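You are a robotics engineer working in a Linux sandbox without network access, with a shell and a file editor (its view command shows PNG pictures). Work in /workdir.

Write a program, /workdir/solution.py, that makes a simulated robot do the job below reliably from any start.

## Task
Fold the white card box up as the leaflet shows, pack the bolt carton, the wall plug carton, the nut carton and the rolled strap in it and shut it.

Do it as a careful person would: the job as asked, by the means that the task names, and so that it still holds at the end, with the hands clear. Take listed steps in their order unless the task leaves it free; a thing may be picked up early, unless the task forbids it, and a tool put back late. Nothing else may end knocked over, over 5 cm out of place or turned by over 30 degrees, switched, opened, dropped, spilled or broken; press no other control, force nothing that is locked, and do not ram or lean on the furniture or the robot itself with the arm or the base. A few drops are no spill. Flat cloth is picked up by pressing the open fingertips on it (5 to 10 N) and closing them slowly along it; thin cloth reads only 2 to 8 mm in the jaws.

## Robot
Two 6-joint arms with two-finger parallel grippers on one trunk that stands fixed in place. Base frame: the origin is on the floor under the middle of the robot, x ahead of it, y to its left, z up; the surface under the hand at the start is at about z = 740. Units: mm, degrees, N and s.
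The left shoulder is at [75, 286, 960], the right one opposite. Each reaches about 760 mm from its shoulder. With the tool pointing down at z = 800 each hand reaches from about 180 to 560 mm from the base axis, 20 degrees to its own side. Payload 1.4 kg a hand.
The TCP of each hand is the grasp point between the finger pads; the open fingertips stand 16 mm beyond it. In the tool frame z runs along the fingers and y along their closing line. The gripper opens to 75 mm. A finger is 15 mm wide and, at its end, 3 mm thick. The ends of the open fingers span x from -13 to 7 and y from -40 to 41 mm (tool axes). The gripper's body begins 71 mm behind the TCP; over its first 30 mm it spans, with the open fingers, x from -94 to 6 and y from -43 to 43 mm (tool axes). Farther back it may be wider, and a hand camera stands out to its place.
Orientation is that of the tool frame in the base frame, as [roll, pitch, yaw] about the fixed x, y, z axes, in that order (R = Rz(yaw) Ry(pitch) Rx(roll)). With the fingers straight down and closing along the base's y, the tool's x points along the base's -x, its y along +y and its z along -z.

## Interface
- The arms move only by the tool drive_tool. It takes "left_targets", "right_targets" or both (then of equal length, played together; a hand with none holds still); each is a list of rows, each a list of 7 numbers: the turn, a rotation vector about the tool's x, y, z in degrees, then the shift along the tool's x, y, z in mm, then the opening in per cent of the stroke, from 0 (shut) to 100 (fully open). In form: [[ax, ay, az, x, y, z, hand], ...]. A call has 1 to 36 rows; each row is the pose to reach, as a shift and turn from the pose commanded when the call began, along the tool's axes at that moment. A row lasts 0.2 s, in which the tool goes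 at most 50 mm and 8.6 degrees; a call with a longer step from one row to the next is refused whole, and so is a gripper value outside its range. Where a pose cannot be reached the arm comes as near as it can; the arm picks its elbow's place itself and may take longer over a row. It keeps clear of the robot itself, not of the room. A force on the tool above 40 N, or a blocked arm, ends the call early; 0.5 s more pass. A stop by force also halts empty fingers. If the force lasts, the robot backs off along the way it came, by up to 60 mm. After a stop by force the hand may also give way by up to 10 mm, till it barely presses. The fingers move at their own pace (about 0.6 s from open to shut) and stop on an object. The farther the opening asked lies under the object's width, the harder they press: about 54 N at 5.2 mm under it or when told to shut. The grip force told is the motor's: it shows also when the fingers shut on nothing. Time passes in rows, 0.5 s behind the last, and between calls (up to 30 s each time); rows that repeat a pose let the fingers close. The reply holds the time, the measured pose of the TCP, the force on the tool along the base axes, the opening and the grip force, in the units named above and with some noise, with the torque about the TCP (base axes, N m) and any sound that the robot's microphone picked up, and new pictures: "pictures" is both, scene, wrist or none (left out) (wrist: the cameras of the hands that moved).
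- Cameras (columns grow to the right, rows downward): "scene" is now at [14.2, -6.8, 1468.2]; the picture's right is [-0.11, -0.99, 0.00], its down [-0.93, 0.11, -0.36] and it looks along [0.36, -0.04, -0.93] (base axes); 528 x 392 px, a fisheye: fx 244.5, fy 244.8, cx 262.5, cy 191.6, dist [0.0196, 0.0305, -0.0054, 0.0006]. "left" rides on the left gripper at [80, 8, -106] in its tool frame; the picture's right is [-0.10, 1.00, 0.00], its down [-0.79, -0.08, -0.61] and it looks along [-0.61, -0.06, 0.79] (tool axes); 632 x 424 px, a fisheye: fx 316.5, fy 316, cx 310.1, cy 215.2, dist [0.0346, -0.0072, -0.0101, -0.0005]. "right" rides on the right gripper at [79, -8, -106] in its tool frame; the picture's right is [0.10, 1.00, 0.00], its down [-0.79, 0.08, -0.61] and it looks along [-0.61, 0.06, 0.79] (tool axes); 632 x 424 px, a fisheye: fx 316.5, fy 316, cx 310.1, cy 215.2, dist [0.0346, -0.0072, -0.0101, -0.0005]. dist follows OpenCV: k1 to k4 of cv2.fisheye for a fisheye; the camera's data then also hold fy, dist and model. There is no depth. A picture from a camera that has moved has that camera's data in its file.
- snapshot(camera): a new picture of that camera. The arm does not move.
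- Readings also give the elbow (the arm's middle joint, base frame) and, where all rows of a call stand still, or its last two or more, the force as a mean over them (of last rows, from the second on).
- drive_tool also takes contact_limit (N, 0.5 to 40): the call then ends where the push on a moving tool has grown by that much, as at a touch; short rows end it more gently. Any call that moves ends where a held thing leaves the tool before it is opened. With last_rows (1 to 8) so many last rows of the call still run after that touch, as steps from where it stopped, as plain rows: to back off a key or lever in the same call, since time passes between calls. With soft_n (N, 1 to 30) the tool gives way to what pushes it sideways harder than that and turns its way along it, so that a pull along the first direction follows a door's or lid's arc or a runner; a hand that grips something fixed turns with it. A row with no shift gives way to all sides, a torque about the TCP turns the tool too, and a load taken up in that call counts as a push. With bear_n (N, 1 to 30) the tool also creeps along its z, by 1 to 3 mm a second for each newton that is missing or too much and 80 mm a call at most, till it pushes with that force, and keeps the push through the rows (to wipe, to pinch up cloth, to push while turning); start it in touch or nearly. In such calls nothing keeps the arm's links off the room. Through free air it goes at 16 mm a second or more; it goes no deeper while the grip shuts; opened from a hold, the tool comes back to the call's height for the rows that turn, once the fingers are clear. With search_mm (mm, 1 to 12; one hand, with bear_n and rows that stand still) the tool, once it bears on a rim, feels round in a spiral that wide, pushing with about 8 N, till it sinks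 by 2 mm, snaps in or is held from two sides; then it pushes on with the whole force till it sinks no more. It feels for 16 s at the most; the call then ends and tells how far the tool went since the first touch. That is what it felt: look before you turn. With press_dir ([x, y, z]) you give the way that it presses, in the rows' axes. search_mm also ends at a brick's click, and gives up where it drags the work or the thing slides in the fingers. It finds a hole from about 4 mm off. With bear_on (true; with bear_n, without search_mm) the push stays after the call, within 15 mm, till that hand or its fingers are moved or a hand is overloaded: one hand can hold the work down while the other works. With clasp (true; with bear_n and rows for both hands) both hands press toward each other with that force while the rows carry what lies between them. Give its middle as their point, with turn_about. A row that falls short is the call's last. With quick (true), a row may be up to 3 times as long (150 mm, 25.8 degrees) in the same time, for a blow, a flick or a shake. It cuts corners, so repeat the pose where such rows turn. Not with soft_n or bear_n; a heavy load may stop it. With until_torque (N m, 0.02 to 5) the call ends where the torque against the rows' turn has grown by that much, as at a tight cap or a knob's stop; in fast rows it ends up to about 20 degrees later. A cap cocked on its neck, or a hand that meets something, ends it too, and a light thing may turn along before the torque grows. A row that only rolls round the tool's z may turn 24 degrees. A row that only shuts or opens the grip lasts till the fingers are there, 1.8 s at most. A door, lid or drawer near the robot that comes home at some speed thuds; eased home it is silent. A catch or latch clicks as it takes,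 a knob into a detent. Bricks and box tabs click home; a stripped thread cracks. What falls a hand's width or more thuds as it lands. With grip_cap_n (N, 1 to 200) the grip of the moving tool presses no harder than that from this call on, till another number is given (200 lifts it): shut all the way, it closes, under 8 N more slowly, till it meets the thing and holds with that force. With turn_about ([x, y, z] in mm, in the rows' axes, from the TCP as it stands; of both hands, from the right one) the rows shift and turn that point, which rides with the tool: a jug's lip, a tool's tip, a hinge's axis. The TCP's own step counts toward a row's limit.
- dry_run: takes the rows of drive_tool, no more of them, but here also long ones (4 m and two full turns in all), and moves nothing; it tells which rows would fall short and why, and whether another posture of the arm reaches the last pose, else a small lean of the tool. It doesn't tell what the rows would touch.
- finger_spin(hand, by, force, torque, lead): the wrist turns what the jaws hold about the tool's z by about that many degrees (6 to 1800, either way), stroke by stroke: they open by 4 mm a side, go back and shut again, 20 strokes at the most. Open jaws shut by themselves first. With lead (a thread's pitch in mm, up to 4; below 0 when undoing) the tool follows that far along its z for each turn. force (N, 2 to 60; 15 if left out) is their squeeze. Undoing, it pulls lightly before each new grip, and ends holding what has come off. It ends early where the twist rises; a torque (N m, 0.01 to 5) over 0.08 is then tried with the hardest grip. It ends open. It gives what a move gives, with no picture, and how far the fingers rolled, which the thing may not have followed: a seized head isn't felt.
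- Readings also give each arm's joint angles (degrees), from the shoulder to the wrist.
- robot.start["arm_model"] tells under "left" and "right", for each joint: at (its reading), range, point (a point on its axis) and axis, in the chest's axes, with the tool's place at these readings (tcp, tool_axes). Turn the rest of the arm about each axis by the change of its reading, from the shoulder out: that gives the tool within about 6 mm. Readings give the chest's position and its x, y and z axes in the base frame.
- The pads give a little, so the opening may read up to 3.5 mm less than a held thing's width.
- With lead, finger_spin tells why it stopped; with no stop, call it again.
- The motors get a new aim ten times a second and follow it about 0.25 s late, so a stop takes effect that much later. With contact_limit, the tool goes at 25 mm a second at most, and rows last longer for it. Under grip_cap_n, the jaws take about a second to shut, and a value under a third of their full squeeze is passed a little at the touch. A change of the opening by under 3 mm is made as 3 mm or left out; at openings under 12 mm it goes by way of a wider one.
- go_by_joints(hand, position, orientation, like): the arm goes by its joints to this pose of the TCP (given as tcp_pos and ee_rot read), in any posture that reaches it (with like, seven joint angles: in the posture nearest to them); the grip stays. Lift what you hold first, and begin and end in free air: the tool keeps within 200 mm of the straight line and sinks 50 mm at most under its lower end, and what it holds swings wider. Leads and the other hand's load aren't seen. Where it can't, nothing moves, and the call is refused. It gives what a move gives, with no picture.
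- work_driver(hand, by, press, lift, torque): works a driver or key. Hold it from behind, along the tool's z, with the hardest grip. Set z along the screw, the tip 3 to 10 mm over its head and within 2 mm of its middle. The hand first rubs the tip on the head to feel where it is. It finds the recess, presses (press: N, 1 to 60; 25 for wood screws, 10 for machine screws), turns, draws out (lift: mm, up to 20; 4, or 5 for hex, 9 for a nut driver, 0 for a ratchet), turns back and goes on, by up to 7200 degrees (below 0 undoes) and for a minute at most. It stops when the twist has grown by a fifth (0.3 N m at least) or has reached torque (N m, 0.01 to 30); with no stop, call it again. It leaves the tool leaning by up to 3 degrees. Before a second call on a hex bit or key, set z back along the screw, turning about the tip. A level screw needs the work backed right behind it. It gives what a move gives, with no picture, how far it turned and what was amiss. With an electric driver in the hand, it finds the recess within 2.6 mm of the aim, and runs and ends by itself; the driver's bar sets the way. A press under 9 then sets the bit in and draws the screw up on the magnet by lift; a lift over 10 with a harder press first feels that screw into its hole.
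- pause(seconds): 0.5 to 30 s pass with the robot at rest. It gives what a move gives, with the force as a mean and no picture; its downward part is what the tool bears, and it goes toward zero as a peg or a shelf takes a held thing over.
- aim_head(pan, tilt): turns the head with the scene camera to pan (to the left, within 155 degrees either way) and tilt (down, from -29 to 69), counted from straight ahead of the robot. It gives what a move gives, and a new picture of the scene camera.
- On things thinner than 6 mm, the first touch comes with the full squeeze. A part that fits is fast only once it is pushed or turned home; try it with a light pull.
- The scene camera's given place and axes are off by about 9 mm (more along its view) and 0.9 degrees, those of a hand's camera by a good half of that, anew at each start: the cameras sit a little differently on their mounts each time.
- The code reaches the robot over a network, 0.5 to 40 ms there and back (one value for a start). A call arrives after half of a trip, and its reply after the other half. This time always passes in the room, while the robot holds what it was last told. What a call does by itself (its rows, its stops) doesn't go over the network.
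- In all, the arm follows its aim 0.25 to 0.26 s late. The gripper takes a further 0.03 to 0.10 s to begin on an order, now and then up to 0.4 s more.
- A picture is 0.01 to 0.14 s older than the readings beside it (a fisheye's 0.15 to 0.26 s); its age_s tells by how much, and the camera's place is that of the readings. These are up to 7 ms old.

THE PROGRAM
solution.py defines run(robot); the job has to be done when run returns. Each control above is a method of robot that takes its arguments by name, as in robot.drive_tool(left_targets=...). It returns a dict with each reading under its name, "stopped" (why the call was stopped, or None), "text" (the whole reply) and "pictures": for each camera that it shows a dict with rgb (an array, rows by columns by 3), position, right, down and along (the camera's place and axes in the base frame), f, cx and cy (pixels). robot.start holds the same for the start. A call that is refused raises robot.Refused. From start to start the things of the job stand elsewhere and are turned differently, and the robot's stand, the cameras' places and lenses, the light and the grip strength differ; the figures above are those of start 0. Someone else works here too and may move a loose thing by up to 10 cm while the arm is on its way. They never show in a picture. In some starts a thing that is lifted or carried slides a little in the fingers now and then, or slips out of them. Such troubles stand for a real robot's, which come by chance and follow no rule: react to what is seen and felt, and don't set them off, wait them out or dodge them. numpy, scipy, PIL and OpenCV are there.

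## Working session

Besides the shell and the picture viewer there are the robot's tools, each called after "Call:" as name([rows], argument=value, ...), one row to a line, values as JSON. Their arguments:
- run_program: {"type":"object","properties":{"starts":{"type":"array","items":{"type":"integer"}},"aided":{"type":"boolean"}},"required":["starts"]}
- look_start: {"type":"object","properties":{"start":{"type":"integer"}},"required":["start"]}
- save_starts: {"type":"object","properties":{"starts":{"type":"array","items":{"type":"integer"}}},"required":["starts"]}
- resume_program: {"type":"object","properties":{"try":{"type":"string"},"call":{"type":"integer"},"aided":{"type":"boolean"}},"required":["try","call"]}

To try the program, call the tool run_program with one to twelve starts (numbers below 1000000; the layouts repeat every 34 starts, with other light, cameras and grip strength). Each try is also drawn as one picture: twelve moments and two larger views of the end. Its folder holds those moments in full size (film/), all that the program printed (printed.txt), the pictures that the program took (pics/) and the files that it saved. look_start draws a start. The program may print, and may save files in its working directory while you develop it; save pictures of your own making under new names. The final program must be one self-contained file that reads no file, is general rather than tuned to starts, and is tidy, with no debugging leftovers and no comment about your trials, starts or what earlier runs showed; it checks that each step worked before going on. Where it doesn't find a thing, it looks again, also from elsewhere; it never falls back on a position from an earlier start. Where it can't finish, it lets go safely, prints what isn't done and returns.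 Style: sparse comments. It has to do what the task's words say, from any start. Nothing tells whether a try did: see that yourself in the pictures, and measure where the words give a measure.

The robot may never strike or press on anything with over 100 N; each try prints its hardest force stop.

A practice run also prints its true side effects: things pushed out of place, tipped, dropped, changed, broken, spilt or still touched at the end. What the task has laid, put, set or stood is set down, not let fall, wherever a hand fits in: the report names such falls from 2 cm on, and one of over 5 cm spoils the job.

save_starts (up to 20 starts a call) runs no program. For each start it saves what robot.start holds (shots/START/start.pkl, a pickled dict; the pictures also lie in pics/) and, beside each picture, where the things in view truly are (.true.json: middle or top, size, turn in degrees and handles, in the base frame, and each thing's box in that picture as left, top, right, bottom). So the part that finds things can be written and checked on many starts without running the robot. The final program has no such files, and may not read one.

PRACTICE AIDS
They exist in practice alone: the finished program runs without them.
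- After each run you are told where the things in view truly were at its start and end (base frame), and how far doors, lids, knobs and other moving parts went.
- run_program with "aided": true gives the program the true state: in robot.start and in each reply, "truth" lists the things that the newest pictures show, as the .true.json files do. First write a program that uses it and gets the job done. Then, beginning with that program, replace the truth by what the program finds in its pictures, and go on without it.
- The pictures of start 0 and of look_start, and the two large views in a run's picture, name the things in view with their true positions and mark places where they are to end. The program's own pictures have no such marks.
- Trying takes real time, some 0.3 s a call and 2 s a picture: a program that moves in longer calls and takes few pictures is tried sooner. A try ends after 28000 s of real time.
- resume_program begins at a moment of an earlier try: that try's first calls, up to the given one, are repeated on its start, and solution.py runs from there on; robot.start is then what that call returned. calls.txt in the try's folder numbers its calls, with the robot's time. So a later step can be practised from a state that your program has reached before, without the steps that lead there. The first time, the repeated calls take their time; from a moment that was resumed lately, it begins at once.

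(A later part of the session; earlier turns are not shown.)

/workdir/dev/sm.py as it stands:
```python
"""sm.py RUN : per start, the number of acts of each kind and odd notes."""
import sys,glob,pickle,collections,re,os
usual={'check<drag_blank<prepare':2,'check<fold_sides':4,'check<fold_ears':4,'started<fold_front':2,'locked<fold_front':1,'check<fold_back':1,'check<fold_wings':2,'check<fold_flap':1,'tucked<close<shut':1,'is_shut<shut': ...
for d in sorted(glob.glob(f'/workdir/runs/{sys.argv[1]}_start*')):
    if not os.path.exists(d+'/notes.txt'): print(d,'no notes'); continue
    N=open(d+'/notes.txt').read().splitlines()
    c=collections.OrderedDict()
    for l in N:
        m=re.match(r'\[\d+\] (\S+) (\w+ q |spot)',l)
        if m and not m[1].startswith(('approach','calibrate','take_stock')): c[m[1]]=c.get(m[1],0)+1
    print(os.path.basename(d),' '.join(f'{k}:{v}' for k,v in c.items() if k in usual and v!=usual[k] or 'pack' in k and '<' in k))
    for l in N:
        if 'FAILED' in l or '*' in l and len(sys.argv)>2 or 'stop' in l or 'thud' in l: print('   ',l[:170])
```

Call:
run_program(starts=[55,58,64,37,43,60,46,54], aided=true)

```text
start 55: the program ran to its end; ended at 846 s after 398 calls; force stops 1, the hardest at 40 N; side effects: none; picture: runs/078_start55/film.png
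truly, at the start (base frame, mm): white card box middle [335.0, 207.0, 741.0], turned -1.0 degrees; bolt carton middle [433.0, -134.0, 763.0], turned 95.0 degrees; white card box inside top [335.0, 209.0, 743.0], turned -1.0 degrees; wall plug carton middle [504.0, -108.0, 763.0], turned 95.0 degrees; nut carton middle [580.0, -152.0, 763.0], turned 95.0 degrees; rolled strap middle [635.0, -72.0, 763.0], turned 95.0 degrees; white card box front wall middle [333.0, 104.0, 741.0], turned to -0.0 degrees (shut 90.0, open 0.0); wax tin lid middle [320.0, -460.0, 746.0], turned -90.0 degrees; wax pad middle [280.0, -388.0, 750.0], turned -90.0 degrees; white card box wall top middle [333.0, 74.0, 741.0], turned to -0.0 degrees (shut 90.0, open 0.0); white card box right side middle [463.0, 205.0, 741.0], turned to 0.0 degrees (shut 90.0, open 0.0); white card box right front ear middle [461.0, 103.0, 741.0], turned to -0.0 degrees (shut 90.0, open 0.0); white card box inner wall middle [332.0, 45.0, 741.0], turned to -0.0 degrees (shut 90.0, open 0.0); white card box back wall middle [336.0, 311.0, 741.0], turned to -0.0 degrees (shut 90.0, open 0.0); white card box left side middle [207.0, 209.0, 741.0], turned to -0.0 degrees (shut 90.0, open 0.0); wax tin middle [320.0, -315.0, 761.0], turned -90.0 degrees
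truly, at the end (base frame, mm): white card box middle [408.0, 168.0, 741.0], turned 6.0 degrees; white card box inside top [407.0, 170.0, 743.0], turned 6.0 degrees; rolled strap middle [479.0, 148.0, 754.0], turned 72.0 degrees; wax tin lid middle [320.0, -460.0, 746.0], turned -90.0 degrees; wax pad middle [280.0, -388.0, 750.0], turned -90.0 degrees; wax tin middle [320.0, -315.0, 761.0], turned -90.0 degrees; duster middle [520.0, -396.0, 762.0], its own corners [[596.0, -474.0, 741.0], [627.0, -361.0, 743.0], [473.0, -338.0, 741.0], [449.0, -529.0, 741.0]], 28% lying open; white card box left back ear middle [328.0, 233.0, 768.0], turned to 91.0 degrees (shut 90.0, open 0.0); white card box back wall middle [400.0, 245.0, 768.0], turned to 89.0 degrees (shut 90.0, open 0.0); white card box right back ear middle [472.0, 248.0, 768.0], turned to 90.9 degrees (shut 90.0, open 0.0); white card box left lid wing middle [310.0, 161.0, 772.0], turned to 88.0 degrees (shut 90.0, open 0.0); white card box lid middle [407.0, 174.0, 792.0], turned to 92.9 degrees (shut 90.0, open 0.0); white card box left side middle [306.0, 158.0, 768.0], turned to 89.5 degrees (shut 90.0, open 0.0); white card box right lid wing middle [504.0, 181.0, 772.0], turned to 88.0 degrees (shut 90.0, open 0.0); white card box right side middle [509.0, 179.0, 768.0], turned to 89.5 degrees (shut 90.0, open 0.0)
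truly, parts that move: white card box front wall turns from 90 (shut) to 0 (open) degrees: -0 at the start, -3.3 to 90.5 on the way, 89.5 at the end; white card box wall top turns from 90 (shut) to 0 (open) degrees: -0 at the start, -0 to 97.6 on the way, 86.7 at the end; white card box right side turns from 90 (shut) to 0 (open) degrees: 0 at the start, 0 to 143.2 on the way, 89.5 at the end; white card box right front ear turns from 90 (shut) to 0 (open) degrees: -0 at the start, -19.4 to 151.7 on the way, 89.6 at the end; white card box inner wall turns from 90 (shut) to 0 (open) degrees: -0 at the start, -0 to 109 on the way, 92.5 at the end; white card box back wall turns from 90 (shut) to 0 (open) degrees: -0 at the start, -1.3 to 90.5 on the way, 89 at the end; white card box left side turns from 90 (shut) to 0 (open) degrees: -0 at the start, -0 to 136.4 on the way, 89.5 at the end; white card box lid flap turns from 90 (shut) to 0 (open) degrees: 0 at the start, -11.8 to 103.9 on the way, 87.1 at the end
all steps done

start 58: the program ran to its end; ended at 829 s after 386 calls; force stops 1, the hardest at 44 N; side effects: none; picture: runs/078_start58/film.png
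truly, at the start (base frame, mm): white card box middle [392.0, 106.0, 741.0], turned 4.0 degrees; bolt carton middle [538.0, -228.0, 763.0], turned -98.0 degrees; white card box inside top [392.0, 108.0, 743.0], turned 4.0 degrees; wall plug carton middle [463.0, -238.0, 763.0], turned -98.0 degrees; nut carton middle [398.0, -179.0, 763.0], turned -98.0 degrees; rolled strap middle [327.0, -245.0, 763.0], turned -98.0 degrees; wax tin lid middle [320.0, -560.0, 746.0], turned -90.0 degrees; wax pad middle [280.0, -488.0, 750.0], turned -90.0 degrees; white card box left front ear middle [271.0, -5.0, 741.0], turned to -0.0 degrees (shut 90.0, open 0.0); white card box left side middle [264.0, 97.0, 741.0], turned to 0.0 degrees (shut 90.0, open 0.0); wax tin middle [320.0, -415.0, 761.0], turned -90.0 degrees; white card box front wall middle [398.0, 3.0, 741.0], turned to -0.0 degrees (shut 90.0, open 0.0); white card box wall top middle [400.0, -27.0, 741.0], turned to -0.0 degrees (shut 90.0, open 0.0); white card box inner wall middle [402.0, -56.0, 741.0], turned to -0.0 degrees (shut 90.0, open 0.0); white card box left back ear middle [257.0, 200.0, 741.0], turned to 0.0 degrees (shut 90.0, open 0.0); duster middle [520.0, -496.0, 762.0], its own corners [[596.0, -574.0, 741.0], [627.0, -462.0, 743.0], [473.0, -438.0, 741.0], [448.0, -629.0, 741.0]], 28% lying open
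truly, at the end (base frame, mm): white card box middle [418.0, 180.0, 741.0], turned 6.0 degrees; white card box inside top [418.0, 182.0, 743.0], turned 6.0 degrees; wax pad middle [280.0, -488.0, 750.0], turned -90.0 degrees; wax tin lid middle [320.0, -560.0, 746.0], turned -90.0 degrees; wax tin middle [320.0, -415.0, 761.0], turned -90.0 degrees; duster middle [520.0, -496.0, 762.0], its own corners [[596.0, -574.0, 741.0], [627.0, -462.0, 743.0], [473.0, -438.0, 741.0], [448.0, -629.0, 741.0]], 28% lying open; white card box left back ear middle [339.0, 246.0, 768.0], turned to 89.5 degrees (shut 90.0, open 0.0); white card box back wall middle [411.0, 257.0, 768.0], turned to 87.8 degrees (shut 90.0, open 0.0); white card box right back ear middle [483.0, 260.0, 768.0], turned to 89.5 degrees (shut 90.0, open 0.0); white card box left lid wing middle [321.0, 175.0, 771.0], turned to 88.1 degrees (shut 90.0, open 0.0); fittings board middle [434.0, -214.0, 746.0], turned -98.0 degrees; white card box lid middle [417.0, 187.0, 791.0], turned to 94.9 degrees (shut 90.0, open 0.0); white card box left side middle [317.0, 170.0, 768.0], turned to 89.8 degrees (shut 90.0, open 0.0); white card box right lid wing middle [515.0, 194.0, 771.0], turned to 88.1 degrees (shut 90.0, open 0.0); white card box right side middle [519.0, 190.0, 768.0], turned to 89.8 degrees (shut 90.0, open 0.0)
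truly, parts that move: white card box left front ear turns from 90 (shut) to 0 (open) degrees: -0 at the start, -10 to 151.6 on the way, 89.6 at the end; white card box left side turns from 90 (shut) to 0 (open) degrees: 0 at the start, 0 to 139.5 on the way, 89.8 at the end; white card box front wall turns from 90 (shut) to 0 (open) degrees: -0 at the start, -4.9 to 90.5 on the way, 89.5 at the end; white card box wall top turns from 90 (shut) to 0 (open) degrees: -0 at the start, -0.1 to 97.2 on the way, 85 at the end; white card box inner wall turns from 90 (shut) to 0 (open) degrees: -0 at the start, -0 to 109.5 on the way, 94.3 at the end; white card box left back ear turns from 90 (shut) to 0 (open) degrees: 0 at the start, -10 to 152.7 on the way, 89.5 at the end; white card box lid flap turns from 90 (shut) to 0 (open) degrees: 0 at the start, -12.4 to 107.2 on the way, 84.8 at the end; white card box left lid wing turns from 90 (shut) to 0 (open) degrees: 0 at the start, 0 to 144.8 on the way, 88.1 at the end
all steps done

start 64: the program ran to its end; ended at 830 s after 387 calls; force stops 1, the hardest at 48 N; side effects: none; picture: runs/078_start64/film.png
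truly, at the start (base frame, mm): white card box middle [336.0, 129.0, 741.0], turned 0.0 degrees; bolt carton middle [488.0, -203.0, 763.0], turned -98.0 degrees; white card box inside top [336.0, 131.0, 743.0], turned 0.0 degrees; wall plug carton middle [413.0, -212.0, 763.0], turned -98.0 degrees; nut carton middle [349.0, -152.0, 763.0], turned -98.0 degrees; rolled strap middle [277.0, -218.0, 763.0], turned -98.0 degrees; white card box left front ear middle [207.0, 28.0, 741.0], turned to -0.0 degrees (shut 90.0, open 0.0); white card box front wall middle [335.0, 26.0, 741.0], turned to -0.0 degrees (shut 90.0, open 0.0); white card box wall top middle [335.0, -4.0, 741.0], turned to -0.0 degrees (shut 90.0, open 0.0); white card box inner wall middle [335.0, -33.0, 741.0], turned to -0.0 degrees (shut 90.0, open 0.0); white card box left side middle [208.0, 131.0, 741.0], turned to -0.0 degrees (shut 90.0, open 0.0); fittings board middle [384.0, -187.0, 746.0], turned -98.0 degrees; white card box right front ear middle [463.0, 26.0, 741.0], turned to -0.0 degrees (shut 90.0, open 0.0); white card box left back ear middle [209.0, 233.0, 741.0], turned to 0.0 degrees (shut 90.0, open 0.0); white card box back wall middle [337.0, 233.0, 741.0], turned to -0.0 degrees (shut 90.0, open 0.0); white card box right side middle [464.0, 128.0, 741.0], turned to 0.0 degrees (shut 90.0, open 0.0)
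truly, at the end (base frame, mm): white card box middle [398.0, 181.0, 741.0], turned 7.0 degrees; white card box inside top [397.0, 183.0, 743.0], turned 7.0 degrees; wax tin lid middle [320.0, -510.0, 746.0], turned -90.0 degrees; wax pad middle [280.0, -438.0, 750.0], turned -90.0 degrees; wax tin middle [320.0, -365.0, 761.0], turned -90.0 degrees; duster middle [520.0, -446.0, 762.0], its own corners [[596.0, -524.0, 741.0], [627.0, -412.0, 743.0], [473.0, -388.0, 741.0], [448.0, -579.0, 741.0]], 28% lying open; white card box left back ear middle [317.0, 245.0, 768.0], turned to 89.8 degrees (shut 90.0, open 0.0); white card box back wall middle [388.0, 258.0, 768.0], turned to 87.8 degrees (shut 90.0, open 0.0); white card box right back ear middle [461.0, 263.0, 768.0], turned to 89.8 degrees (shut 90.0, open 0.0); white card box lid middle [397.0, 188.0, 794.0], turned to 92.9 degrees (shut 90.0, open 0.0); white card box left lid wing middle [300.0, 173.0, 773.0], turned to 88.0 degrees (shut 90.0, open 0.0); fittings board middle [384.0, -187.0, 746.0], turned -98.0 degrees; white card box left side middle [297.0, 169.0, 768.0], turned to 89.4 degrees (shut 90.0, open 0.0); white card box right lid wing middle [494.0, 197.0, 773.0], turned to 88.0 degrees (shut 90.0, open 0.0); white card box right side middle [499.0, 194.0, 768.0], turned to 89.4 degrees (shut 90.0, open 0.0)
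truly, parts that move: white card box left front ear turns from 90 (shut) to 0 (open) degrees: -0 at the start, -5.6 to 151.5 on the way, 89.6 at the end; white card box front wall turns from 90 (shut) to 0 (open) degrees: -0 at the start, -3.6 to 90.5 on the way, 89.5 at the end; white card box wall top turns from 90 (shut) to 0 (open) degrees: -0 at the start, -0.2 to 97.6 on the way, 86.3 at the end; white card box inner wall turns from 90 (shut) to 0 (open) degrees: -0 at the start, -0 to 109.2 on the way, 92.9 at the end; white card box left side turns from 90 (shut) to 0 (open) degrees: -0 at the start, -0 to 137.4 on the way, 89.4 at the end; white card box right front ear turns from 90 (shut) to 0 (open) degrees: -0 at the start, -16 to 152 on the way, 89.6 at the end; white card box left back ear turns from 90 (shut) to 0 (open) degrees: 0 at the start, -5.6 to 152.3 on the way, 89.8 at the end; white card box back wall turns from 90 (shut) to 0 (open) degrees: -0 at the start, -1.4 to 90.5 on the way, 87.8 at the end
all steps done

start 37: the program ran to its end; ended at 830 s after 386 calls; force stops 0; side effects: none; picture: runs/078_start37/film.png
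truly, at the start (base frame, mm): white card box middle [450.0, 240.0, 741.0], turned 4.0 degrees; bolt carton middle [452.0, -116.0, 763.0], turned 107.0 degrees; white card box inside top [450.0, 242.0, 743.0], turned 4.0 degrees; wall plug carton middle [516.0, -76.0, 763.0], turned 107.0 degrees; nut carton middle [599.0, -103.0, 763.0], turned 107.0 degrees; rolled strap middle [636.0, -13.0, 763.0], turned 107.0 degrees; wax tin lid middle [370.0, -410.0, 746.0], turned -90.0 degrees; wax pad middle [330.0, -338.0, 750.0], turned -90.0 degrees; white card box left front ear middle [329.0, 130.0, 741.0], turned to -0.0 degrees (shut 90.0, open 0.0); white card box left side middle [322.0, 232.0, 741.0], turned to 0.0 degrees (shut 90.0, open 0.0); wax tin middle [370.0, -265.0, 761.0], turned -90.0 degrees; white card box wall top middle [459.0, 107.0, 741.0], turned to -0.0 degrees (shut 90.0, open 0.0); white card box front wall middle [457.0, 137.0, 741.0], turned to -0.0 degrees (shut 90.0, open 0.0); white card box inner wall middle [460.0, 78.0, 741.0], turned to -0.0 degrees (shut 90.0, open 0.0); duster middle [570.0, -346.0, 762.0], its own corners [[646.0, -424.0, 741.0], [677.0, -311.0, 743.0], [523.0, -288.0, 741.0], [499.0, -478.0, 741.0]], 28% lying open; white card box left back ear middle [316.0, 334.0, 741.0], turned to 0.0 degrees (shut 90.0, open 0.0)
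truly, at the end (base frame, mm): white card box middle [410.0, 169.0, 741.0], turned 5.0 degrees; white card box inside top [410.0, 171.0, 743.0], turned 5.0 degrees; rolled strap middle [474.0, 145.0, 754.0], turned 83.0 degrees; wax tin lid middle [370.0, -410.0, 746.0], turned -90.0 degrees; wax pad middle [330.0, -338.0, 750.0], turned -90.0 degrees; wax tin middle [370.0, -265.0, 761.0], turned -90.0 degrees; white card box left back ear middle [332.0, 236.0, 768.0], turned to 90.7 degrees (shut 90.0, open 0.0); white card box back wall middle [403.0, 246.0, 768.0], turned to 88.6 degrees (shut 90.0, open 0.0); white card box right back ear middle [476.0, 248.0, 768.0], turned to 90.6 degrees (shut 90.0, open 0.0); duster middle [570.0, -346.0, 762.0], its own corners [[646.0, -424.0, 741.0], [677.0, -311.0, 743.0], [523.0, -288.0, 741.0], [499.0, -478.0, 741.0]], 28% lying open; white card box left lid wing middle [313.0, 164.0, 772.0], turned to 88.0 degrees (shut 90.0, open 0.0); white card box lid middle [410.0, 176.0, 793.0], turned to 92.9 degrees (shut 90.0, open 0.0); white card box left side middle [309.0, 160.0, 768.0], turned to 89.5 degrees (shut 90.0, open 0.0); white card box right lid wing middle [507.0, 182.0, 772.0], turned to 88.0 degrees (shut 90.0, open 0.0); white card box right side middle [512.0, 178.0, 768.0], turned to 89.5 degrees (shut 90.0, open 0.0)
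truly, parts that move: white card box left front ear turns from 90 (shut) to 0 (open) degrees: -0 at the start, -8.1 to 152.1 on the way, 89.6 at the end; white card box left side turns from 90 (shut) to 0 (open) degrees: 0 at the start, 0 to 138.6 on the way, 89.5 at the end; white card box wall top turns from 90 (shut) to 0 (open) degrees: -0 at the start, -0.2 to 97.9 on the way, 86.9 at the end; white card box front wall turns from 90 (shut) to 0 (open) degrees: -0 at the start, -4.4 to 90.4 on the way, 89.5 at the end; white card box inner wall turns from 90 (shut) to 0 (open) degrees: -0 at the start, -0 to 110 on the way, 92.3 at the end; white card box left back ear turns from 90 (shut) to 0 (open) degrees: 0 at the start, -8.1 to 152 on the way, 90.7 at the end; white card box left lid wing turns from 90 (shut) to 0 (open) degrees: 0 at the start, 0 to 144.8 on the way, 88 at the end; white card box lid flap turns from 90 (shut) to 0 (open) degrees: 0 at the start, -12.7 to 103.5 on the way, 87 at the end
all steps done

start 43: the program ran to its end; ended at 765 s after 357 calls; force stops 0; side effects: none; picture: runs/078_start43/film.png
truly, at the start (base frame, mm): white card box middle [438.0, 267.0, 741.0], turned 6.0 degrees; bolt carton middle [363.0, -94.0, 763.0], turned 102.0 degrees; white card box inside top [438.0, 269.0, 743.0], turned 6.0 degrees; wall plug carton middle [430.0, -59.0, 763.0], turned 102.0 degrees; nut carton middle [511.0, -93.0, 763.0], turned 102.0 degrees; rolled strap middle [555.0, -7.0, 763.0], turned 102.0 degrees; white card box left front ear middle [322.0, 151.0, 741.0], turned to -0.0 degrees (shut 90.0, open 0.0); white card box left side middle [311.0, 253.0, 741.0], turned to 0.0 degrees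 (shut 90.0, open 0.0); white card box front wall middle [450.0, 164.0, 741.0], turned to -0.0 degrees (shut 90.0, open 0.0); white card box wall top middle [453.0, 135.0, 741.0], turned to -0.0 degrees (shut 90.0, open 0.0); fittings board middle [465.0, -72.0, 746.0], turned 102.0 degrees; white card box inner wall middle [456.0, 105.0, 741.0], turned to -0.0 degrees (shut 90.0, open 0.0); white card box left back ear middle [300.0, 355.0, 741.0], turned to 0.0 degrees (shut 90.0, open 0.0); wax tin middle [370.0, -265.0, 761.0], turned -90.0 degrees; white card box back wall middle [427.0, 370.0, 741.0], turned to -0.0 degrees (shut 90.0, open 0.0); white card box right front ear middle [577.0, 179.0, 741.0], turned to -0.0 degrees (shut 90.0, open 0.0)
truly, at the end (base frame, mm): white card box middle [400.0, 179.0, 741.0], turned 7.0 degrees; white card box inside top [400.0, 181.0, 743.0], turned 7.0 degrees; wax tin lid middle [370.0, -410.0, 746.0], turned -90.0 degrees; wax pad middle [330.0, -338.0, 750.0], turned -90.0 degrees; wax tin middle [370.0, -265.0, 761.0], turned -90.0 degrees; white card box left back ear middle [320.0, 243.0, 768.0], turned to 90.2 degrees (shut 90.0, open 0.0); white card box back wall middle [391.0, 256.0, 768.0], turned to 89.0 degrees (shut 90.0, open 0.0); white card box right back ear middle [464.0, 260.0, 768.0], turned to 90.1 degrees (shut 90.0, open 0.0); duster middle [570.0, -346.0, 762.0], its own corners [[646.0, -424.0, 741.0], [677.0, -312.0, 743.0], [523.0, -288.0, 741.0], [498.0, -479.0, 741.0]], 28% lying open; white card box left lid wing middle [303.0, 171.0, 772.0], turned to 88.0 degrees (shut 90.0, open 0.0); white card box lid middle [399.0, 185.0, 792.0], turned to 92.6 degrees (shut 90.0, open 0.0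); white card box left side middle [299.0, 167.0, 768.0], turned to 89.5 degrees (shut 90.0, open 0.0); white card box right lid wing middle [497.0, 193.0, 772.0], turned to 88.0 degrees (shut 90.0, open 0.0); white card box right side middle [501.0, 191.0, 768.0], turned to 89.5 degrees (shut 90.0, open 0.0)
truly, parts that move: white card box left front ear turns from 90 (shut) to 0 (open) degrees: -0 at the start, -7.3 to 151.8 on the way, 89.6 at the end; white card box left side turns from 90 (shut) to 0 (open) degrees: 0 at the start, 0 to 138.2 on the way, 89.5 at the end; white card box front wall turns from 90 (shut) to 0 (open) degrees: -0 at the start, -2.4 to 90.5 on the way, 89.5 at the end; white card box wall top turns from 90 (shut) to 0 (open) degrees: -0 at the start, -0.2 to 97.1 on the way, 86.6 at the end; white card box inner wall turns from 90 (shut) to 0 (open) degrees: -0 at the start, -0 to 109.9 on the way, 92.6 at the end; white card box left back ear turns from 90 (shut) to 0 (open) degrees: 0 at the start, -7.3 to 151.7 on the way, 90.2 at the end; white card box back wall turns from 90 (shut) to 0 (open) degrees: -0 at the start, -1.3 to 90.5 on the way, 89 at the end; white card box right front ear turns from 90 (shut) to 0 (open) degrees: -0 at the start, -12.5 to 152.1 on the way, 89.6 at the end
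all steps done

start 60: the program ran to its end; ended at 868 s after 412 calls; force stops 0; side effects: none; picture: runs/078_start60/film.png
truly, at the start (base frame, mm): white card box middle [474.0, 213.0, 741.0], turned 7.0 degrees; bolt carton middle [617.0, -54.0, 763.0], turned -76.0 degrees; white card box inside top [474.0, 214.0, 743.0], turned 7.0 degrees; wall plug carton middle [551.0, -90.0, 763.0], turned -76.0 degrees; nut carton middle [470.0, -59.0, 763.0], turned -76.0 degrees; rolled strap middle [428.0, -147.0, 763.0], turned -76.0 degrees; white card box left front ear middle [360.0, 95.0, 741.0], turned to -0.0 degrees (shut 90.0, open 0.0); white card box left side middle [347.0, 197.0, 741.0], turned to 0.0 degrees (shut 90.0, open 0.0); wax tin middle [420.0, -265.0, 761.0], turned -90.0 degrees; fittings board middle [516.0, -79.0, 746.0], turned -76.0 degrees; white card box front wall middle [487.0, 110.0, 741.0], turned to -0.0 degrees (shut 90.0, open 0.0); white card box left back ear middle [334.0, 299.0, 741.0], turned to 0.0 degrees (shut 90.0, open 0.0); white card box wall top middle [491.0, 80.0, 741.0], turned to -0.0 degrees (shut 90.0, open 0.0); white card box inner wall middle [494.0, 51.0, 741.0], turned to -0.0 degrees (shut 90.0, open 0.0); wax pad middle [380.0, -338.0, 750.0], turned -90.0 degrees; white card box back wall middle [461.0, 315.0, 741.0], turned to -0.0 degrees (shut 90.0, open 0.0)
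truly, at the end (base frame, mm): white card box middle [405.0, 173.0, 741.0], turned 6.0 degrees; bolt carton middle [373.0, 141.0, 754.0], turned -174.0 degrees; white card box inside top [405.0, 175.0, 743.0], turned 6.0 degrees; wax tin lid middle [420.0, -410.0, 746.0], turned -90.0 degrees; wax pad middle [380.0, -338.0, 750.0], turned -90.0 degrees; white card box left back ear middle [326.0, 239.0, 768.0], turned to 90.2 degrees (shut 90.0, open 0.0); wax tin middle [420.0, -265.0, 761.0], turned -90.0 degrees; white card box back wall middle [397.0, 251.0, 768.0], turned to 88.1 degrees (shut 90.0, open 0.0); white card box right back ear middle [470.0, 254.0, 768.0], turned to 90.1 degrees (shut 90.0, open 0.0); white card box left lid wing middle [308.0, 167.0, 773.0], turned to 88.0 degrees (shut 90.0, open 0.0); white card box lid middle [405.0, 180.0, 793.0], turned to 93.1 degrees (shut 90.0, open 0.0); white card box left side middle [304.0, 163.0, 768.0], turned to 89.5 degrees (shut 90.0, open 0.0); duster middle [620.0, -346.0, 762.0], its own corners [[696.0, -424.0, 741.0], [727.0, -312.0, 743.0], [573.0, -288.0, 741.0], [548.0, -479.0, 741.0]], 28% lying open; white card box right lid wing middle [502.0, 187.0, 773.0], turned to 88.0 degrees (shut 90.0, open 0.0); white card box right side middle [507.0, 184.0, 768.0], turned to 89.5 degrees (shut 90.0, open 0.0)
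truly, parts that move: white card box left front ear turns from 90 (shut) to 0 (open) degrees: -0 at the start, -8.4 to 151.8 on the way, 89.6 at the end; white card box left side turns from 90 (shut) to 0 (open) degrees: 0 at the start, 0 to 138.7 on the way, 89.5 at the end; white card box front wall turns from 90 (shut) to 0 (open) degrees: -0 at the start, -3.6 to 90.5 on the way, 89.5 at the end; white card box left back ear turns from 90 (shut) to 0 (open) degrees: 0 at the start, -8.4 to 151.7 on the way, 90.2 at the end; white card box wall top turns from 90 (shut) to 0 (open) degrees: -0 at the start, -0.4 to 95.6 on the way, 86.2 at the end; white card box inner wall turns from 90 (shut) to 0 (open) degrees: -0 at the start, -1.2 to 109.2 on the way, 93.1 at the end; white card box back wall turns from 90 (shut) to 0 (open) degrees: -0 at the start, -1.3 to 90.5 on the way, 88.1 at the end; white card box left lid wing turns from 90 (shut) to 0 (open) degrees: 0 at the start, 0 to 145.7 on the way, 88 at the end
all steps done

start 46: the program ran to its end; ended at 818 s after 382 calls; force stops 0; side effects: none; picture: runs/078_start46/film.png
truly, at the start (base frame, mm): white card box middle [428.0, 228.0, 741.0], turned 10.0 degrees; bolt carton middle [678.0, -83.0, 763.0], turned -80.0 degrees; white card box inside top [428.0, 229.0, 743.0], turned 10.0 degrees; wall plug carton middle [609.0, -115.0, 763.0], turned -80.0 degrees; nut carton middle [530.0, -79.0, 763.0], turned -80.0 degrees; rolled strap middle [483.0, -163.0, 763.0], turned -80.0 degrees; wax tin middle [370.0, -265.0, 761.0], turned -90.0 degrees; white card box left front ear middle [320.0, 104.0, 741.0], turned to -0.0 degrees (shut 90.0, open 0.0); wax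 pad middle [330.0, -338.0, 750.0], turned -90.0 degrees; white card box left side middle [302.0, 205.0, 741.0], turned to 0.0 degrees (shut 90.0, open 0.0); fittings board middle [574.0, -101.0, 746.0], turned -80.0 degrees; wax tin lid middle [370.0, -410.0, 746.0], turned -90.0 degrees; white card box front wall middle [446.0, 126.0, 741.0], turned to -0.0 degrees (shut 90.0, open 0.0); white card box wall top middle [451.0, 97.0, 741.0], turned to -0.0 degrees (shut 90.0, open 0.0); white card box inner wall middle [456.0, 68.0, 741.0], turned to -0.0 degrees (shut 90.0, open 0.0); duster middle [570.0, -346.0, 762.0], its own corners [[646.0, -424.0, 741.0], [677.0, -312.0, 743.0], [523.0, -288.0, 741.0], [498.0, -479.0, 741.0]], 28% lying open
truly, at the end (base frame, mm): white card box middle [414.0, 176.0, 741.0], turned 6.0 degrees; bolt carton middle [387.0, 142.0, 754.0], turned -174.0 degrees; white card box inside top [414.0, 177.0, 743.0], turned 6.0 degrees; wax tin lid middle [370.0, -410.0, 746.0], turned -90.0 degrees; wax pad middle [330.0, -338.0, 750.0], turned -90.0 degrees; wax tin middle [370.0, -265.0, 761.0], turned -90.0 degrees; white card box left back ear middle [334.0, 241.0, 768.0], turned to 89.7 degrees (shut 90.0, open 0.0); white card box back wall middle [406.0, 253.0, 768.0], turned to 88.2 degrees (shut 90.0, open 0.0); duster middle [570.0, -346.0, 762.0], its own corners [[646.0, -424.0, 741.0], [677.0, -312.0, 743.0], [523.0, -288.0, 741.0], [498.0, -479.0, 741.0]], 28% lying open; white card box right back ear middle [479.0, 256.0, 768.0], turned to 89.7 degrees (shut 90.0, open 0.0); white card box left lid wing middle [317.0, 169.0, 773.0], turned to 88.0 degrees (shut 90.0, open 0.0); white card box lid middle [413.0,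 182.0, 793.0], turned to 92.8 degrees (shut 90.0, open 0.0); white card box left side middle [313.0, 165.0, 768.0], turned to 89.4 degrees (shut 90.0, open 0.0); white card box right lid wing middle [511.0, 190.0, 773.0], turned to 88.0 degrees (shut 90.0, open 0.0); white card box right side middle [515.0, 186.0, 768.0], turned to 89.4 degrees (shut 90.0, open 0.0)
truly, parts that move: white card box left front ear turns from 90 (shut) to 0 (open) degrees: -0 at the start, -4.1 to 152 on the way, 89.6 at the end; white card box left side turns from 90 (shut) to 0 (open) degrees: 0 at the start, 0 to 136.6 on the way, 89.4 at the end; white card box front wall turns from 90 (shut) to 0 (open) degrees: -0 at the start, -5.7 to 90.5 on the way, 89.5 at the end; white card box wall top turns from 90 (shut) to 0 (open) degrees: -0 at the start, -0.1 to 96.6 on the way, 87 at the end; white card box inner wall turns from 90 (shut) to 0 (open) degrees: -0 at the start, -0 to 109.2 on the way, 92.2 at the end; white card box lid flap turns from 90 (shut) to 0 (open) degrees: 0 at the start, -13.1 to 103.1 on the way, 87 at the end; white card box left lid wing turns from 90 (shut) to 0 (open) degrees: 0 at the start, 0 to 145.2 on the way, 88 at the end; white card box lid turns from 90 (shut) to 0 (open) degrees: 0 at the start, -2.4 to 92.8 on the way, 92.8 at the end
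all steps done

start 54: the program ran to its end; ended at 861 s after 402 calls; force stops 0; side effects: none; picture: runs/078_start54/film.png
truly, at the start (base frame, mm): white card box middle [447.0, 210.0, 741.0], turned -4.0 degrees; bolt carton middle [502.0, -140.0, 763.0], turned 87.0 degrees; white card box inside top [447.0, 212.0, 743.0], turned -4.0 degrees; wall plug carton middle [576.0, -125.0, 763.0], turned 87.0 degrees; nut carton middle [645.0, -179.0, 763.0], turned 87.0 degrees; rolled strap middle [710.0, -108.0, 763.0], turned 87.0 degrees; white card box left side middle [319.0, 219.0, 741.0], turned to -0.0 degrees (shut 90.0, open 0.0); wax tin lid middle [420.0, -460.0, 746.0], turned -90.0 degrees; white card box left front ear middle [312.0, 117.0, 741.0], turned to -0.0 degrees (shut 90.0, open 0.0); white card box front wall middle [440.0, 107.0, 741.0], turned to -0.0 degrees (shut 90.0, open 0.0); wax pad middle [380.0, -388.0, 750.0], turned -90.0 degrees; white card box left back ear middle [326.0, 321.0, 741.0], turned to 0.0 degrees (shut 90.0, open 0.0); white card box wall top middle [438.0, 78.0, 741.0], turned to -0.0 degrees (shut 90.0, open 0.0); white card box back wall middle [454.0, 313.0, 741.0], turned to -0.0 degrees (shut 90.0, open 0.0); white card box inner wall middle [436.0, 48.0, 741.0], turned to -0.0 degrees (shut 90.0, open 0.0); wax tin middle [420.0, -315.0, 761.0], turned -90.0 degrees
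truly, at the end (base frame, mm): white card box middle [415.0, 168.0, 741.0], turned 6.0 degrees; white card box inside top [414.0, 170.0, 743.0], turned 6.0 degrees; wax tin lid middle [420.0, -460.0, 746.0], turned -90.0 degrees; wax pad middle [380.0, -388.0, 750.0], turned -90.0 degrees; wax tin middle [420.0, -315.0, 761.0], turned -90.0 degrees; white card box left back ear middle [335.0, 234.0, 768.0], turned to 90.0 degrees (shut 90.0, open 0.0); white card box back wall middle [407.0, 245.0, 768.0], turned to 88.0 degrees (shut 90.0, open 0.0); white card box right back ear middle [480.0, 248.0, 768.0], turned to 90.0 degrees (shut 90.0, open 0.0); white card box left lid wing middle [317.0, 162.0, 774.0], turned to 88.0 degrees (shut 90.0, open 0.0); white card box lid middle [414.0, 175.0, 794.0], turned to 92.2 degrees (shut 90.0, open 0.0); duster middle [620.0, -396.0, 762.0], its own corners [[696.0, -474.0, 741.0], [727.0, -362.0, 743.0], [573.0, -338.0, 741.0], [548.0, -529.0, 741.0]], 28% lying open; white card box left side middle [313.0, 158.0, 768.0], turned to 89.3 degrees (shut 90.0, open 0.0); white card box right lid wing middle [511.0, 181.0, 774.0], turned to 88.0 degrees (shut 90.0, open 0.0); white card box right side middle [516.0, 178.0, 768.0], turned to 89.3 degrees (shut 90.0, open 0.0)
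truly, parts that move: white card box left side turns from 90 (shut) to 0 (open) degrees: -0 at the start, -0 to 136.5 on the way, 89.3 at the end; white card box left front ear turns from 90 (shut) to 0 (open) degrees: -0 at the start, -3.9 to 151.8 on the way, 89.6 at the end; white card box front wall turns from 90 (shut) to 0 (open) degrees: -0 at the start, -3.1 to 90.5 on the way, 89.5 at the end; white card box left back ear turns from 90 (shut) to 0 (open) degrees: 0 at the start, -3.9 to 152.6 on the way, 90 at the end; white card box wall top turns from 90 (shut) to 0 (open) degrees: -0 at the start, -0.2 to 97.3 on the way, 86.6 at the end; white card box back wall turns from 90 (shut) to 0 (open) degrees: -0 at the start, -1.3 to 90.5 on the way, 88 at the end; white card box inner wall turns from 90 (shut) to 0 (open) degrees: -0 at the start, -1.3 to 109.3 on the way, 92.7 at the end; white card box left lid wing turns from 90 (shut) to 0 (open) degrees: 0 at the start, 0 to 144.5 on the way, 88 at the end
all steps done
```

```bash
cd /workdir; python3 dev/sm.py 078 x; for s in 55 58 64; do grep -h -B6 -A3 "stopped" runs/078_start$s/notes.txt | cut -c1-200; echo; done
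```

```text
078_start37 search_item<pack:5 hover<carry<pack:4 carry<pack:4 check<pack:7 pull<carry<pack:3
    [378] tucked<close<shut rs q 19 0.40 [412 174   6   0] err [2.1 4.3 1.4 0. ] lid=77(84)* flap=91(92)
078_start43 search_item<pack:5 hover<carry<pack:4 carry<pack:4 check<pack:4
078_start46 search_item<pack:5 hover<carry<pack:4 carry<pack:4 check<pack:6 pull<carry<pack:2
    [180]   !! roll_front<roll<fold_front stopped in row 7 (right hand): the held thing left the tool; the commanded pose is now the measured one
    [188] approach<lock_tabs<roll l q 16 0.56 [391 249   2   0] err [-1.8 -4.1 -0.5 -1. ] wall=90(90) top=74(73) inner=105(107) ns=79(88)* fs=88(88)
    [374] tucked<close<shut rs q 20 0.42 [408 172   5   0] err [-5.9 -4.  -1.   0. ] lid=75(84)* flap=89(93)
078_start54 started<fold_front:3 search_item<pack:5 hover<carry<pack:4 carry<pack:4 check<pack:7 pull<carry<pack:3
    [161] started<fold_front r q 46 0.70 [391 257   0   0] err [-4.3 -0.3  0.  -0. ] wall=4(0) top=-1(7)*
    [163] approach<catch<lift_front r q 35 0.68 [390 258   0   0] err [-4.6  0.9 -0.  -0. ] top=-3(7)*
    [185]   !! roll_front<roll<fold_front stopped in row 8 (right hand): the held thing left the tool; the commanded pose is now the measured one
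    [187]   !! roll_front<roll<fold_front stopped in row 5 (right hand): the held thing left the tool; the commanded pose is now the measured one
    [189]   !! roll_front<roll<fold_front stopped in row 1 (right hand): the held thing left the tool; the commanded pose is now the measured one
    [394] tucked<close<shut rs q 28 0.55 [408 169   6   0] err [-6.6  0.8  0.5  0. ] lid=75(83)* flap=98(93)
078_start55 check<fold_sides:5 search_item<pack:5 hover<carry<pack:4 carry<pack:4 check<pack:6 pull<carry<pack:2
    [99]   !! hold<fold_sides stopped in row 8 (right hand): the force on the tool passed its limit at 40 N (the readings are from after the stop); the commanded pose is now 
    [122] check<fold_sides l q 41 0.66 [374 254   1   0] err [-0.1  2.2  0.3 -0. ] fs=83(84) ffe=-0(-6)* fbe=0(-6)*
    [126] approach<hold<fold_ears r q 37 0.82 [374 255   1   0] err [-0.1  2.6 -0.2  0. ] ffe=-0(-6)* fbe=0(-6)*
    [129] approach<fold_ear<fold_ears l q 54 0.82 [374 254   1   0] err [ 0.5  2.2 -0.2 -0. ] ffe=-0(-6)* fbe=-2(-6)
    [196]   !! roll_front<roll<fold_front stopped in row 5 (right hand): the held thing left the tool; the commanded pose is now the measured one
    [390] tucked<close<shut rs q 23 0.50 [406 171   7   0] err [-1.6  3.2  0.9  0. ] lid=74(83)* flap=94(93)
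078_start58 check<drag_blank<prepare:3 search_item<pack:5 hover<carry<pack:4 carry<pack:4 check<pack:4 is_shut<shut:2
    [368] tucked<close<shut rs q 24 0.48 [412 172   7   0] err [2.2 1.5 1.  0. ] lid=75(83)* flap=97(93) nw=83(88)
    [374] is_shut<shut rs q 41 0.61 [413 172   6   0] err [ 2.9  1.7 -0.2  0. ] lid=78(93)* flap=85(87) nw=83(88)
    [377] approach<take_wall<close rs q 30 0.39 [411 172   6   0] err [ 1.4  1.6 -0.2  0. ] lid=77(93)* nw=83(88)
    [378]   !! take_wall<close<shut stopped in row 3 (right hand): the force on the tool passed its limit at 44 N (the readings are from after the stop); the commanded pose i
078_start60 check<fold_sides:5 started<fold_front:3 search_item<pack:5 hover<carry<pack:7 check<pack:7 carry<pack:4 pull<carry<pack:2
    [171] started<fold_front r q 52 0.75 [401 251   0   0] err [ 3.8 -3.   0.2 -0. ] wall=3(0) top=-3(4)*
    [173] approach<catch<lift_front r q 40 0.74 [401 251   0   0] err [ 4.  -2.8  0.2 -0. ] top=-4(4)*
    [177] started<fold_front r q 50 0.74 [401 251   0   0] err [ 4.  -1.7  0.  -0. ] wall=24(20) top=1(8)*
    [384] close<shut rs q 67 0.67 [412 167   5   0] err [ 5.9 -3.2 -0.5 -0. ] flap=64(58)*
    [400] tucked<close<shut rs q 28 0.55 [410 172   5   0] err [ 5.2 -1.9 -0.7 -0. ] back=91(87) lid=74(83)* flap=87(93)
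    [402]   !! press_lid<close<shut stopped in row 14 (left hand): the held thing left the tool; the commanded pose is now the measured one
078_start64 check<drag_blank<prepare:3 search_item<pack:5 hover<carry<pack:5 check<pack:5 carry<pack:4
    [306]   !! carry<pack stopped in row 5 (right hand): the force on the tool passed its limit at 48 N (the readings are from after the stop); the commanded pose is now the 
[74] check<fold_sides l q 29 0.85 [383 247   2   0] err [-0.9 -1.   0.1  0. ] ns=27(24)
[77] approach<hold<fold_sides r q 22 0.88 [381 250   2   0] err [-2.7  2.1  0.1  0. ]
[84] check<fold_sides l q 38 0.76 [384 252   2   0] err [-1.  -3.2 -0.1  0. ] ns=80(79)
[88] approach<hold<drag l q 30 0.84 [384 254   2   0] err [-1.3 -2.3  0.1  0. ]
[95] check<drag_blank<fold_sides ls q 69 0.90 [369 246   1   0] err [-1.4 -0.9 -0.3 -0. ]
[98] approach<hold<fold_sides r q 26 1.00 [369 247   1   0] err [-0.6  0.4 -0.3  0. ]
[99]   !! hold<fold_sides stopped in row 8 (right hand): the force on the tool passed its limit at 40 N (the readings are from after the stop); the commanded pose is now the me
[101] check<fold_sides l q 52 0.88 [370 249   1   0] err [-2.2 -1.1  0.1 -0. ] fs=-3(0)
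[104] approach<hold<fold_sides r q 21 0.80 [370 249   2   0] err [-1.1 -1.5  0.6 -0. ]
[105]   LOW elbow/gap/limit/plate/block travel<approach<catch left [69.4 36.3 16.3 66.  -7.9] [  8.4  54.5  72.5  59.2  90.6 -79.2]
--
[168] == fold_front clock 359.1
[171] approach<hold<pin_floor l q 48 0.77 [374 252   1   0] err [ 0.  -1.5  0.  -0. ]
[174] approach<catch<lift_front r q 38 0.71 [374 255   1   0] err [-0.1  1.2  0.3 -0. ]
[178] started<fold_front r q 49 0.75 [374 255   1   0] err [ 0.2  2.1  0.5 -0. ] wall=16(15) top=13(12)
[189] started<fold_front r q 33 0.65 [374 257   1   0] err [-0.3  2.8  0.3 -0. ] wall=8(8) top=52(49) inner=-2(3)
[191] approach<hold<pin_floor l q 49 0.74 [373 256   2   0] err [-0.5  1.7  0.5 -0. ] inner=-2(3)
[196]   !! roll_front<roll<fold_front stopped in row 5 (right hand): the held thing left the tool; the commanded pose is now the measured one
[205] approach<lock_tabs<roll l q 19 0.67 [376 252   2   0] err [ 2.6  1.4  1.  -0. ] wall=90(90) top=74(74) inner=105(106) ns=87(88) fs=87(88)
[208]   !! grip<lock_tabs<roll heard: click, click
[218] locked<fold_front rs q 70 0.68 [372 254   2   0] err [-0.8  2.8  0.9 -0. ] wall=87(90) top=88(89) inner=92(90)

[345] approach<take_wall<close r q 49 0.61 [358  87  37   0] err [0.6 0.6 0.  0. ]
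[352] close<shut rs q 63 0.62 [409 168   6   0] err [-0.6  0.2  0.4 -0. ] back=28(29) lid=28 flap=63(58)
[362] tuck_flap<close<shut rs q 31 0.59 [411 171   6   0] err [ 1.  -0.7  0.4  0. ] back=90(90) lid=59(58) flap=60(58) nw=83(87)
[368] tucked<close<shut rs q 24 0.48 [412 172   7   0] err [2.2 1.5 1.  0. ] lid=75(83)* flap=97(93) nw=83(88)
[374] is_shut<shut rs q 41 0.61 [413 172   6   0] err [ 2.9  1.7 -0.2  0. ] lid=78(93)* flap=85(87) nw=83(88)
[377] approach<take_wall<close rs q 30 0.39 [411 172   6   0] err [ 1.4  1.6 -0.2  0. ] lid=77(93)* nw=83(88)
[378]   !! take_wall<close<shut stopped in row 3 (right hand): the force on the tool passed its limit at 44 N (the readings are from after the stop); the commanded pose is now the me
[382] is_shut<shut rs q 36 0.71 [419 180   5   0] err [ 0.9  0.3 -0.7  0. ] lid=92(95) nw=83(88)
[382] DONE

[298] search_item<pack spot bolt carton scene False False
[300] search_item<pack spot bolt carton scene [ 481. -208.  753.] ('err', array([-6.8, -5.1,  0.9]), -1, 'tilt', 0)
[301] search_item<pack spot wall plug carton scene [ 407. -216.  753.] ('err', array([-6. , -3.8,  0.9]), -6, 'tilt', 0)
[302] search_item<pack spot nut carton scene [ 347. -156.  753.] ('err', array([-2.2, -4.3,  0.9]), -1, 'tilt', 0)
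[303] search_item<pack spot rolled strap scene [ 276. -221.  753.] ('err', array([-0.9, -2.7,  0.9]), -82, 'tilt', 0)
[305] hover<carry<pack spot rolled strap right [ 271. -220.  753.] ('err', array([-5.7, -1.9,  0.9]), -82, 'tilt', 0)
[306]   !! carry<pack stopped in row 5 (right hand): the force on the tool passed its limit at 48 N (the readings are from after the stop); the commanded pose is now the me
[308] check<pack spot rolled strap right [ 292. -237.  753.] ('err', array([-11.3,  -3.5,   0.9]), -85, 'tilt', 0)
[311] hover<carry<pack spot rolled strap right [ 298. -237.  753.] ('err', array([-5.3, -3.1,  0.9]), -85, 'tilt', 0)
[316] carry<pack r q 32 0.59 [358  83  37   0] err [ 3.6 -5.3 -1.4 -0. ]
```

```bash
cd /workdir; python3 dev/lg.py 078_start64 303 313 r | cut -c1-220; grep "^\[30[3-9]\]" runs/078_start64/notes.txt | cut -c1-200; python3 dev/pv.py 078_start64 305r 308r
```

```text
303 snaps view<search_item<pack scene fw=85 flap=58 lid=24 fbe=87 back=31
304 drive travel<hover<carry r: at[-247 -192 74] err[-2 1 -1] F[1 -0 -0] gap 72.8
305 snaps view<hover<carry right ns=89 fw=85 top=87 flap=58 wall=90 inner=92
306 drive carry<pack r: at[-257 -186 37] err[-8 3 17] F[1 1 4] gap 72.8 stopped in row 5 (right hand): the force on the to
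307 drive back_off<pack r: at[-261 -194 79] err[-0 -1 5] F[1 1 -2] gap 72.8
308 snaps view<check<pack right ns=89 fw=85 flap=58 top=87 wall=90 inner=92
309 drive travel<hover<carry r: at[-243 -221 78] err[1 -0 3] F[-2 0 -0] gap 72.8
310 go_by anchor<travel<hover r: at[-242 -222 76] err[3 -1 1] F[-0 -0 0] gap 72.8
311 snaps view<hover<carry right ns=89 fw=85 top=87 flap=58 wall=90 inner=92
312 drive carry<pack r: at[-239 -218 18] err[-2 1 -2] F[-1 1 1] gap 72.8
313 drive grip<carry<pack r: at[-239 -218 18] err[-2 1 -2] F[-1 -1 1] gap 48.4
[303] search_item<pack spot rolled strap scene [ 276. -221.  753.] ('err', array([-0.9, -2.7,  0.9]), -82, 'tilt', 0)
[305] hover<carry<pack spot rolled strap right [ 271. -220.  753.] ('err', array([-5.7, -1.9,  0.9]), -82, 'tilt', 0)
[306]   !! carry<pack stopped in row 5 (right hand): the force on the tool passed its limit at 48 N (the readings are from after the stop); the commanded pose is now the me
[308] check<pack spot rolled strap right [ 292. -237.  753.] ('err', array([-11.3,  -3.5,   0.9]), -85, 'tilt', 0)
```

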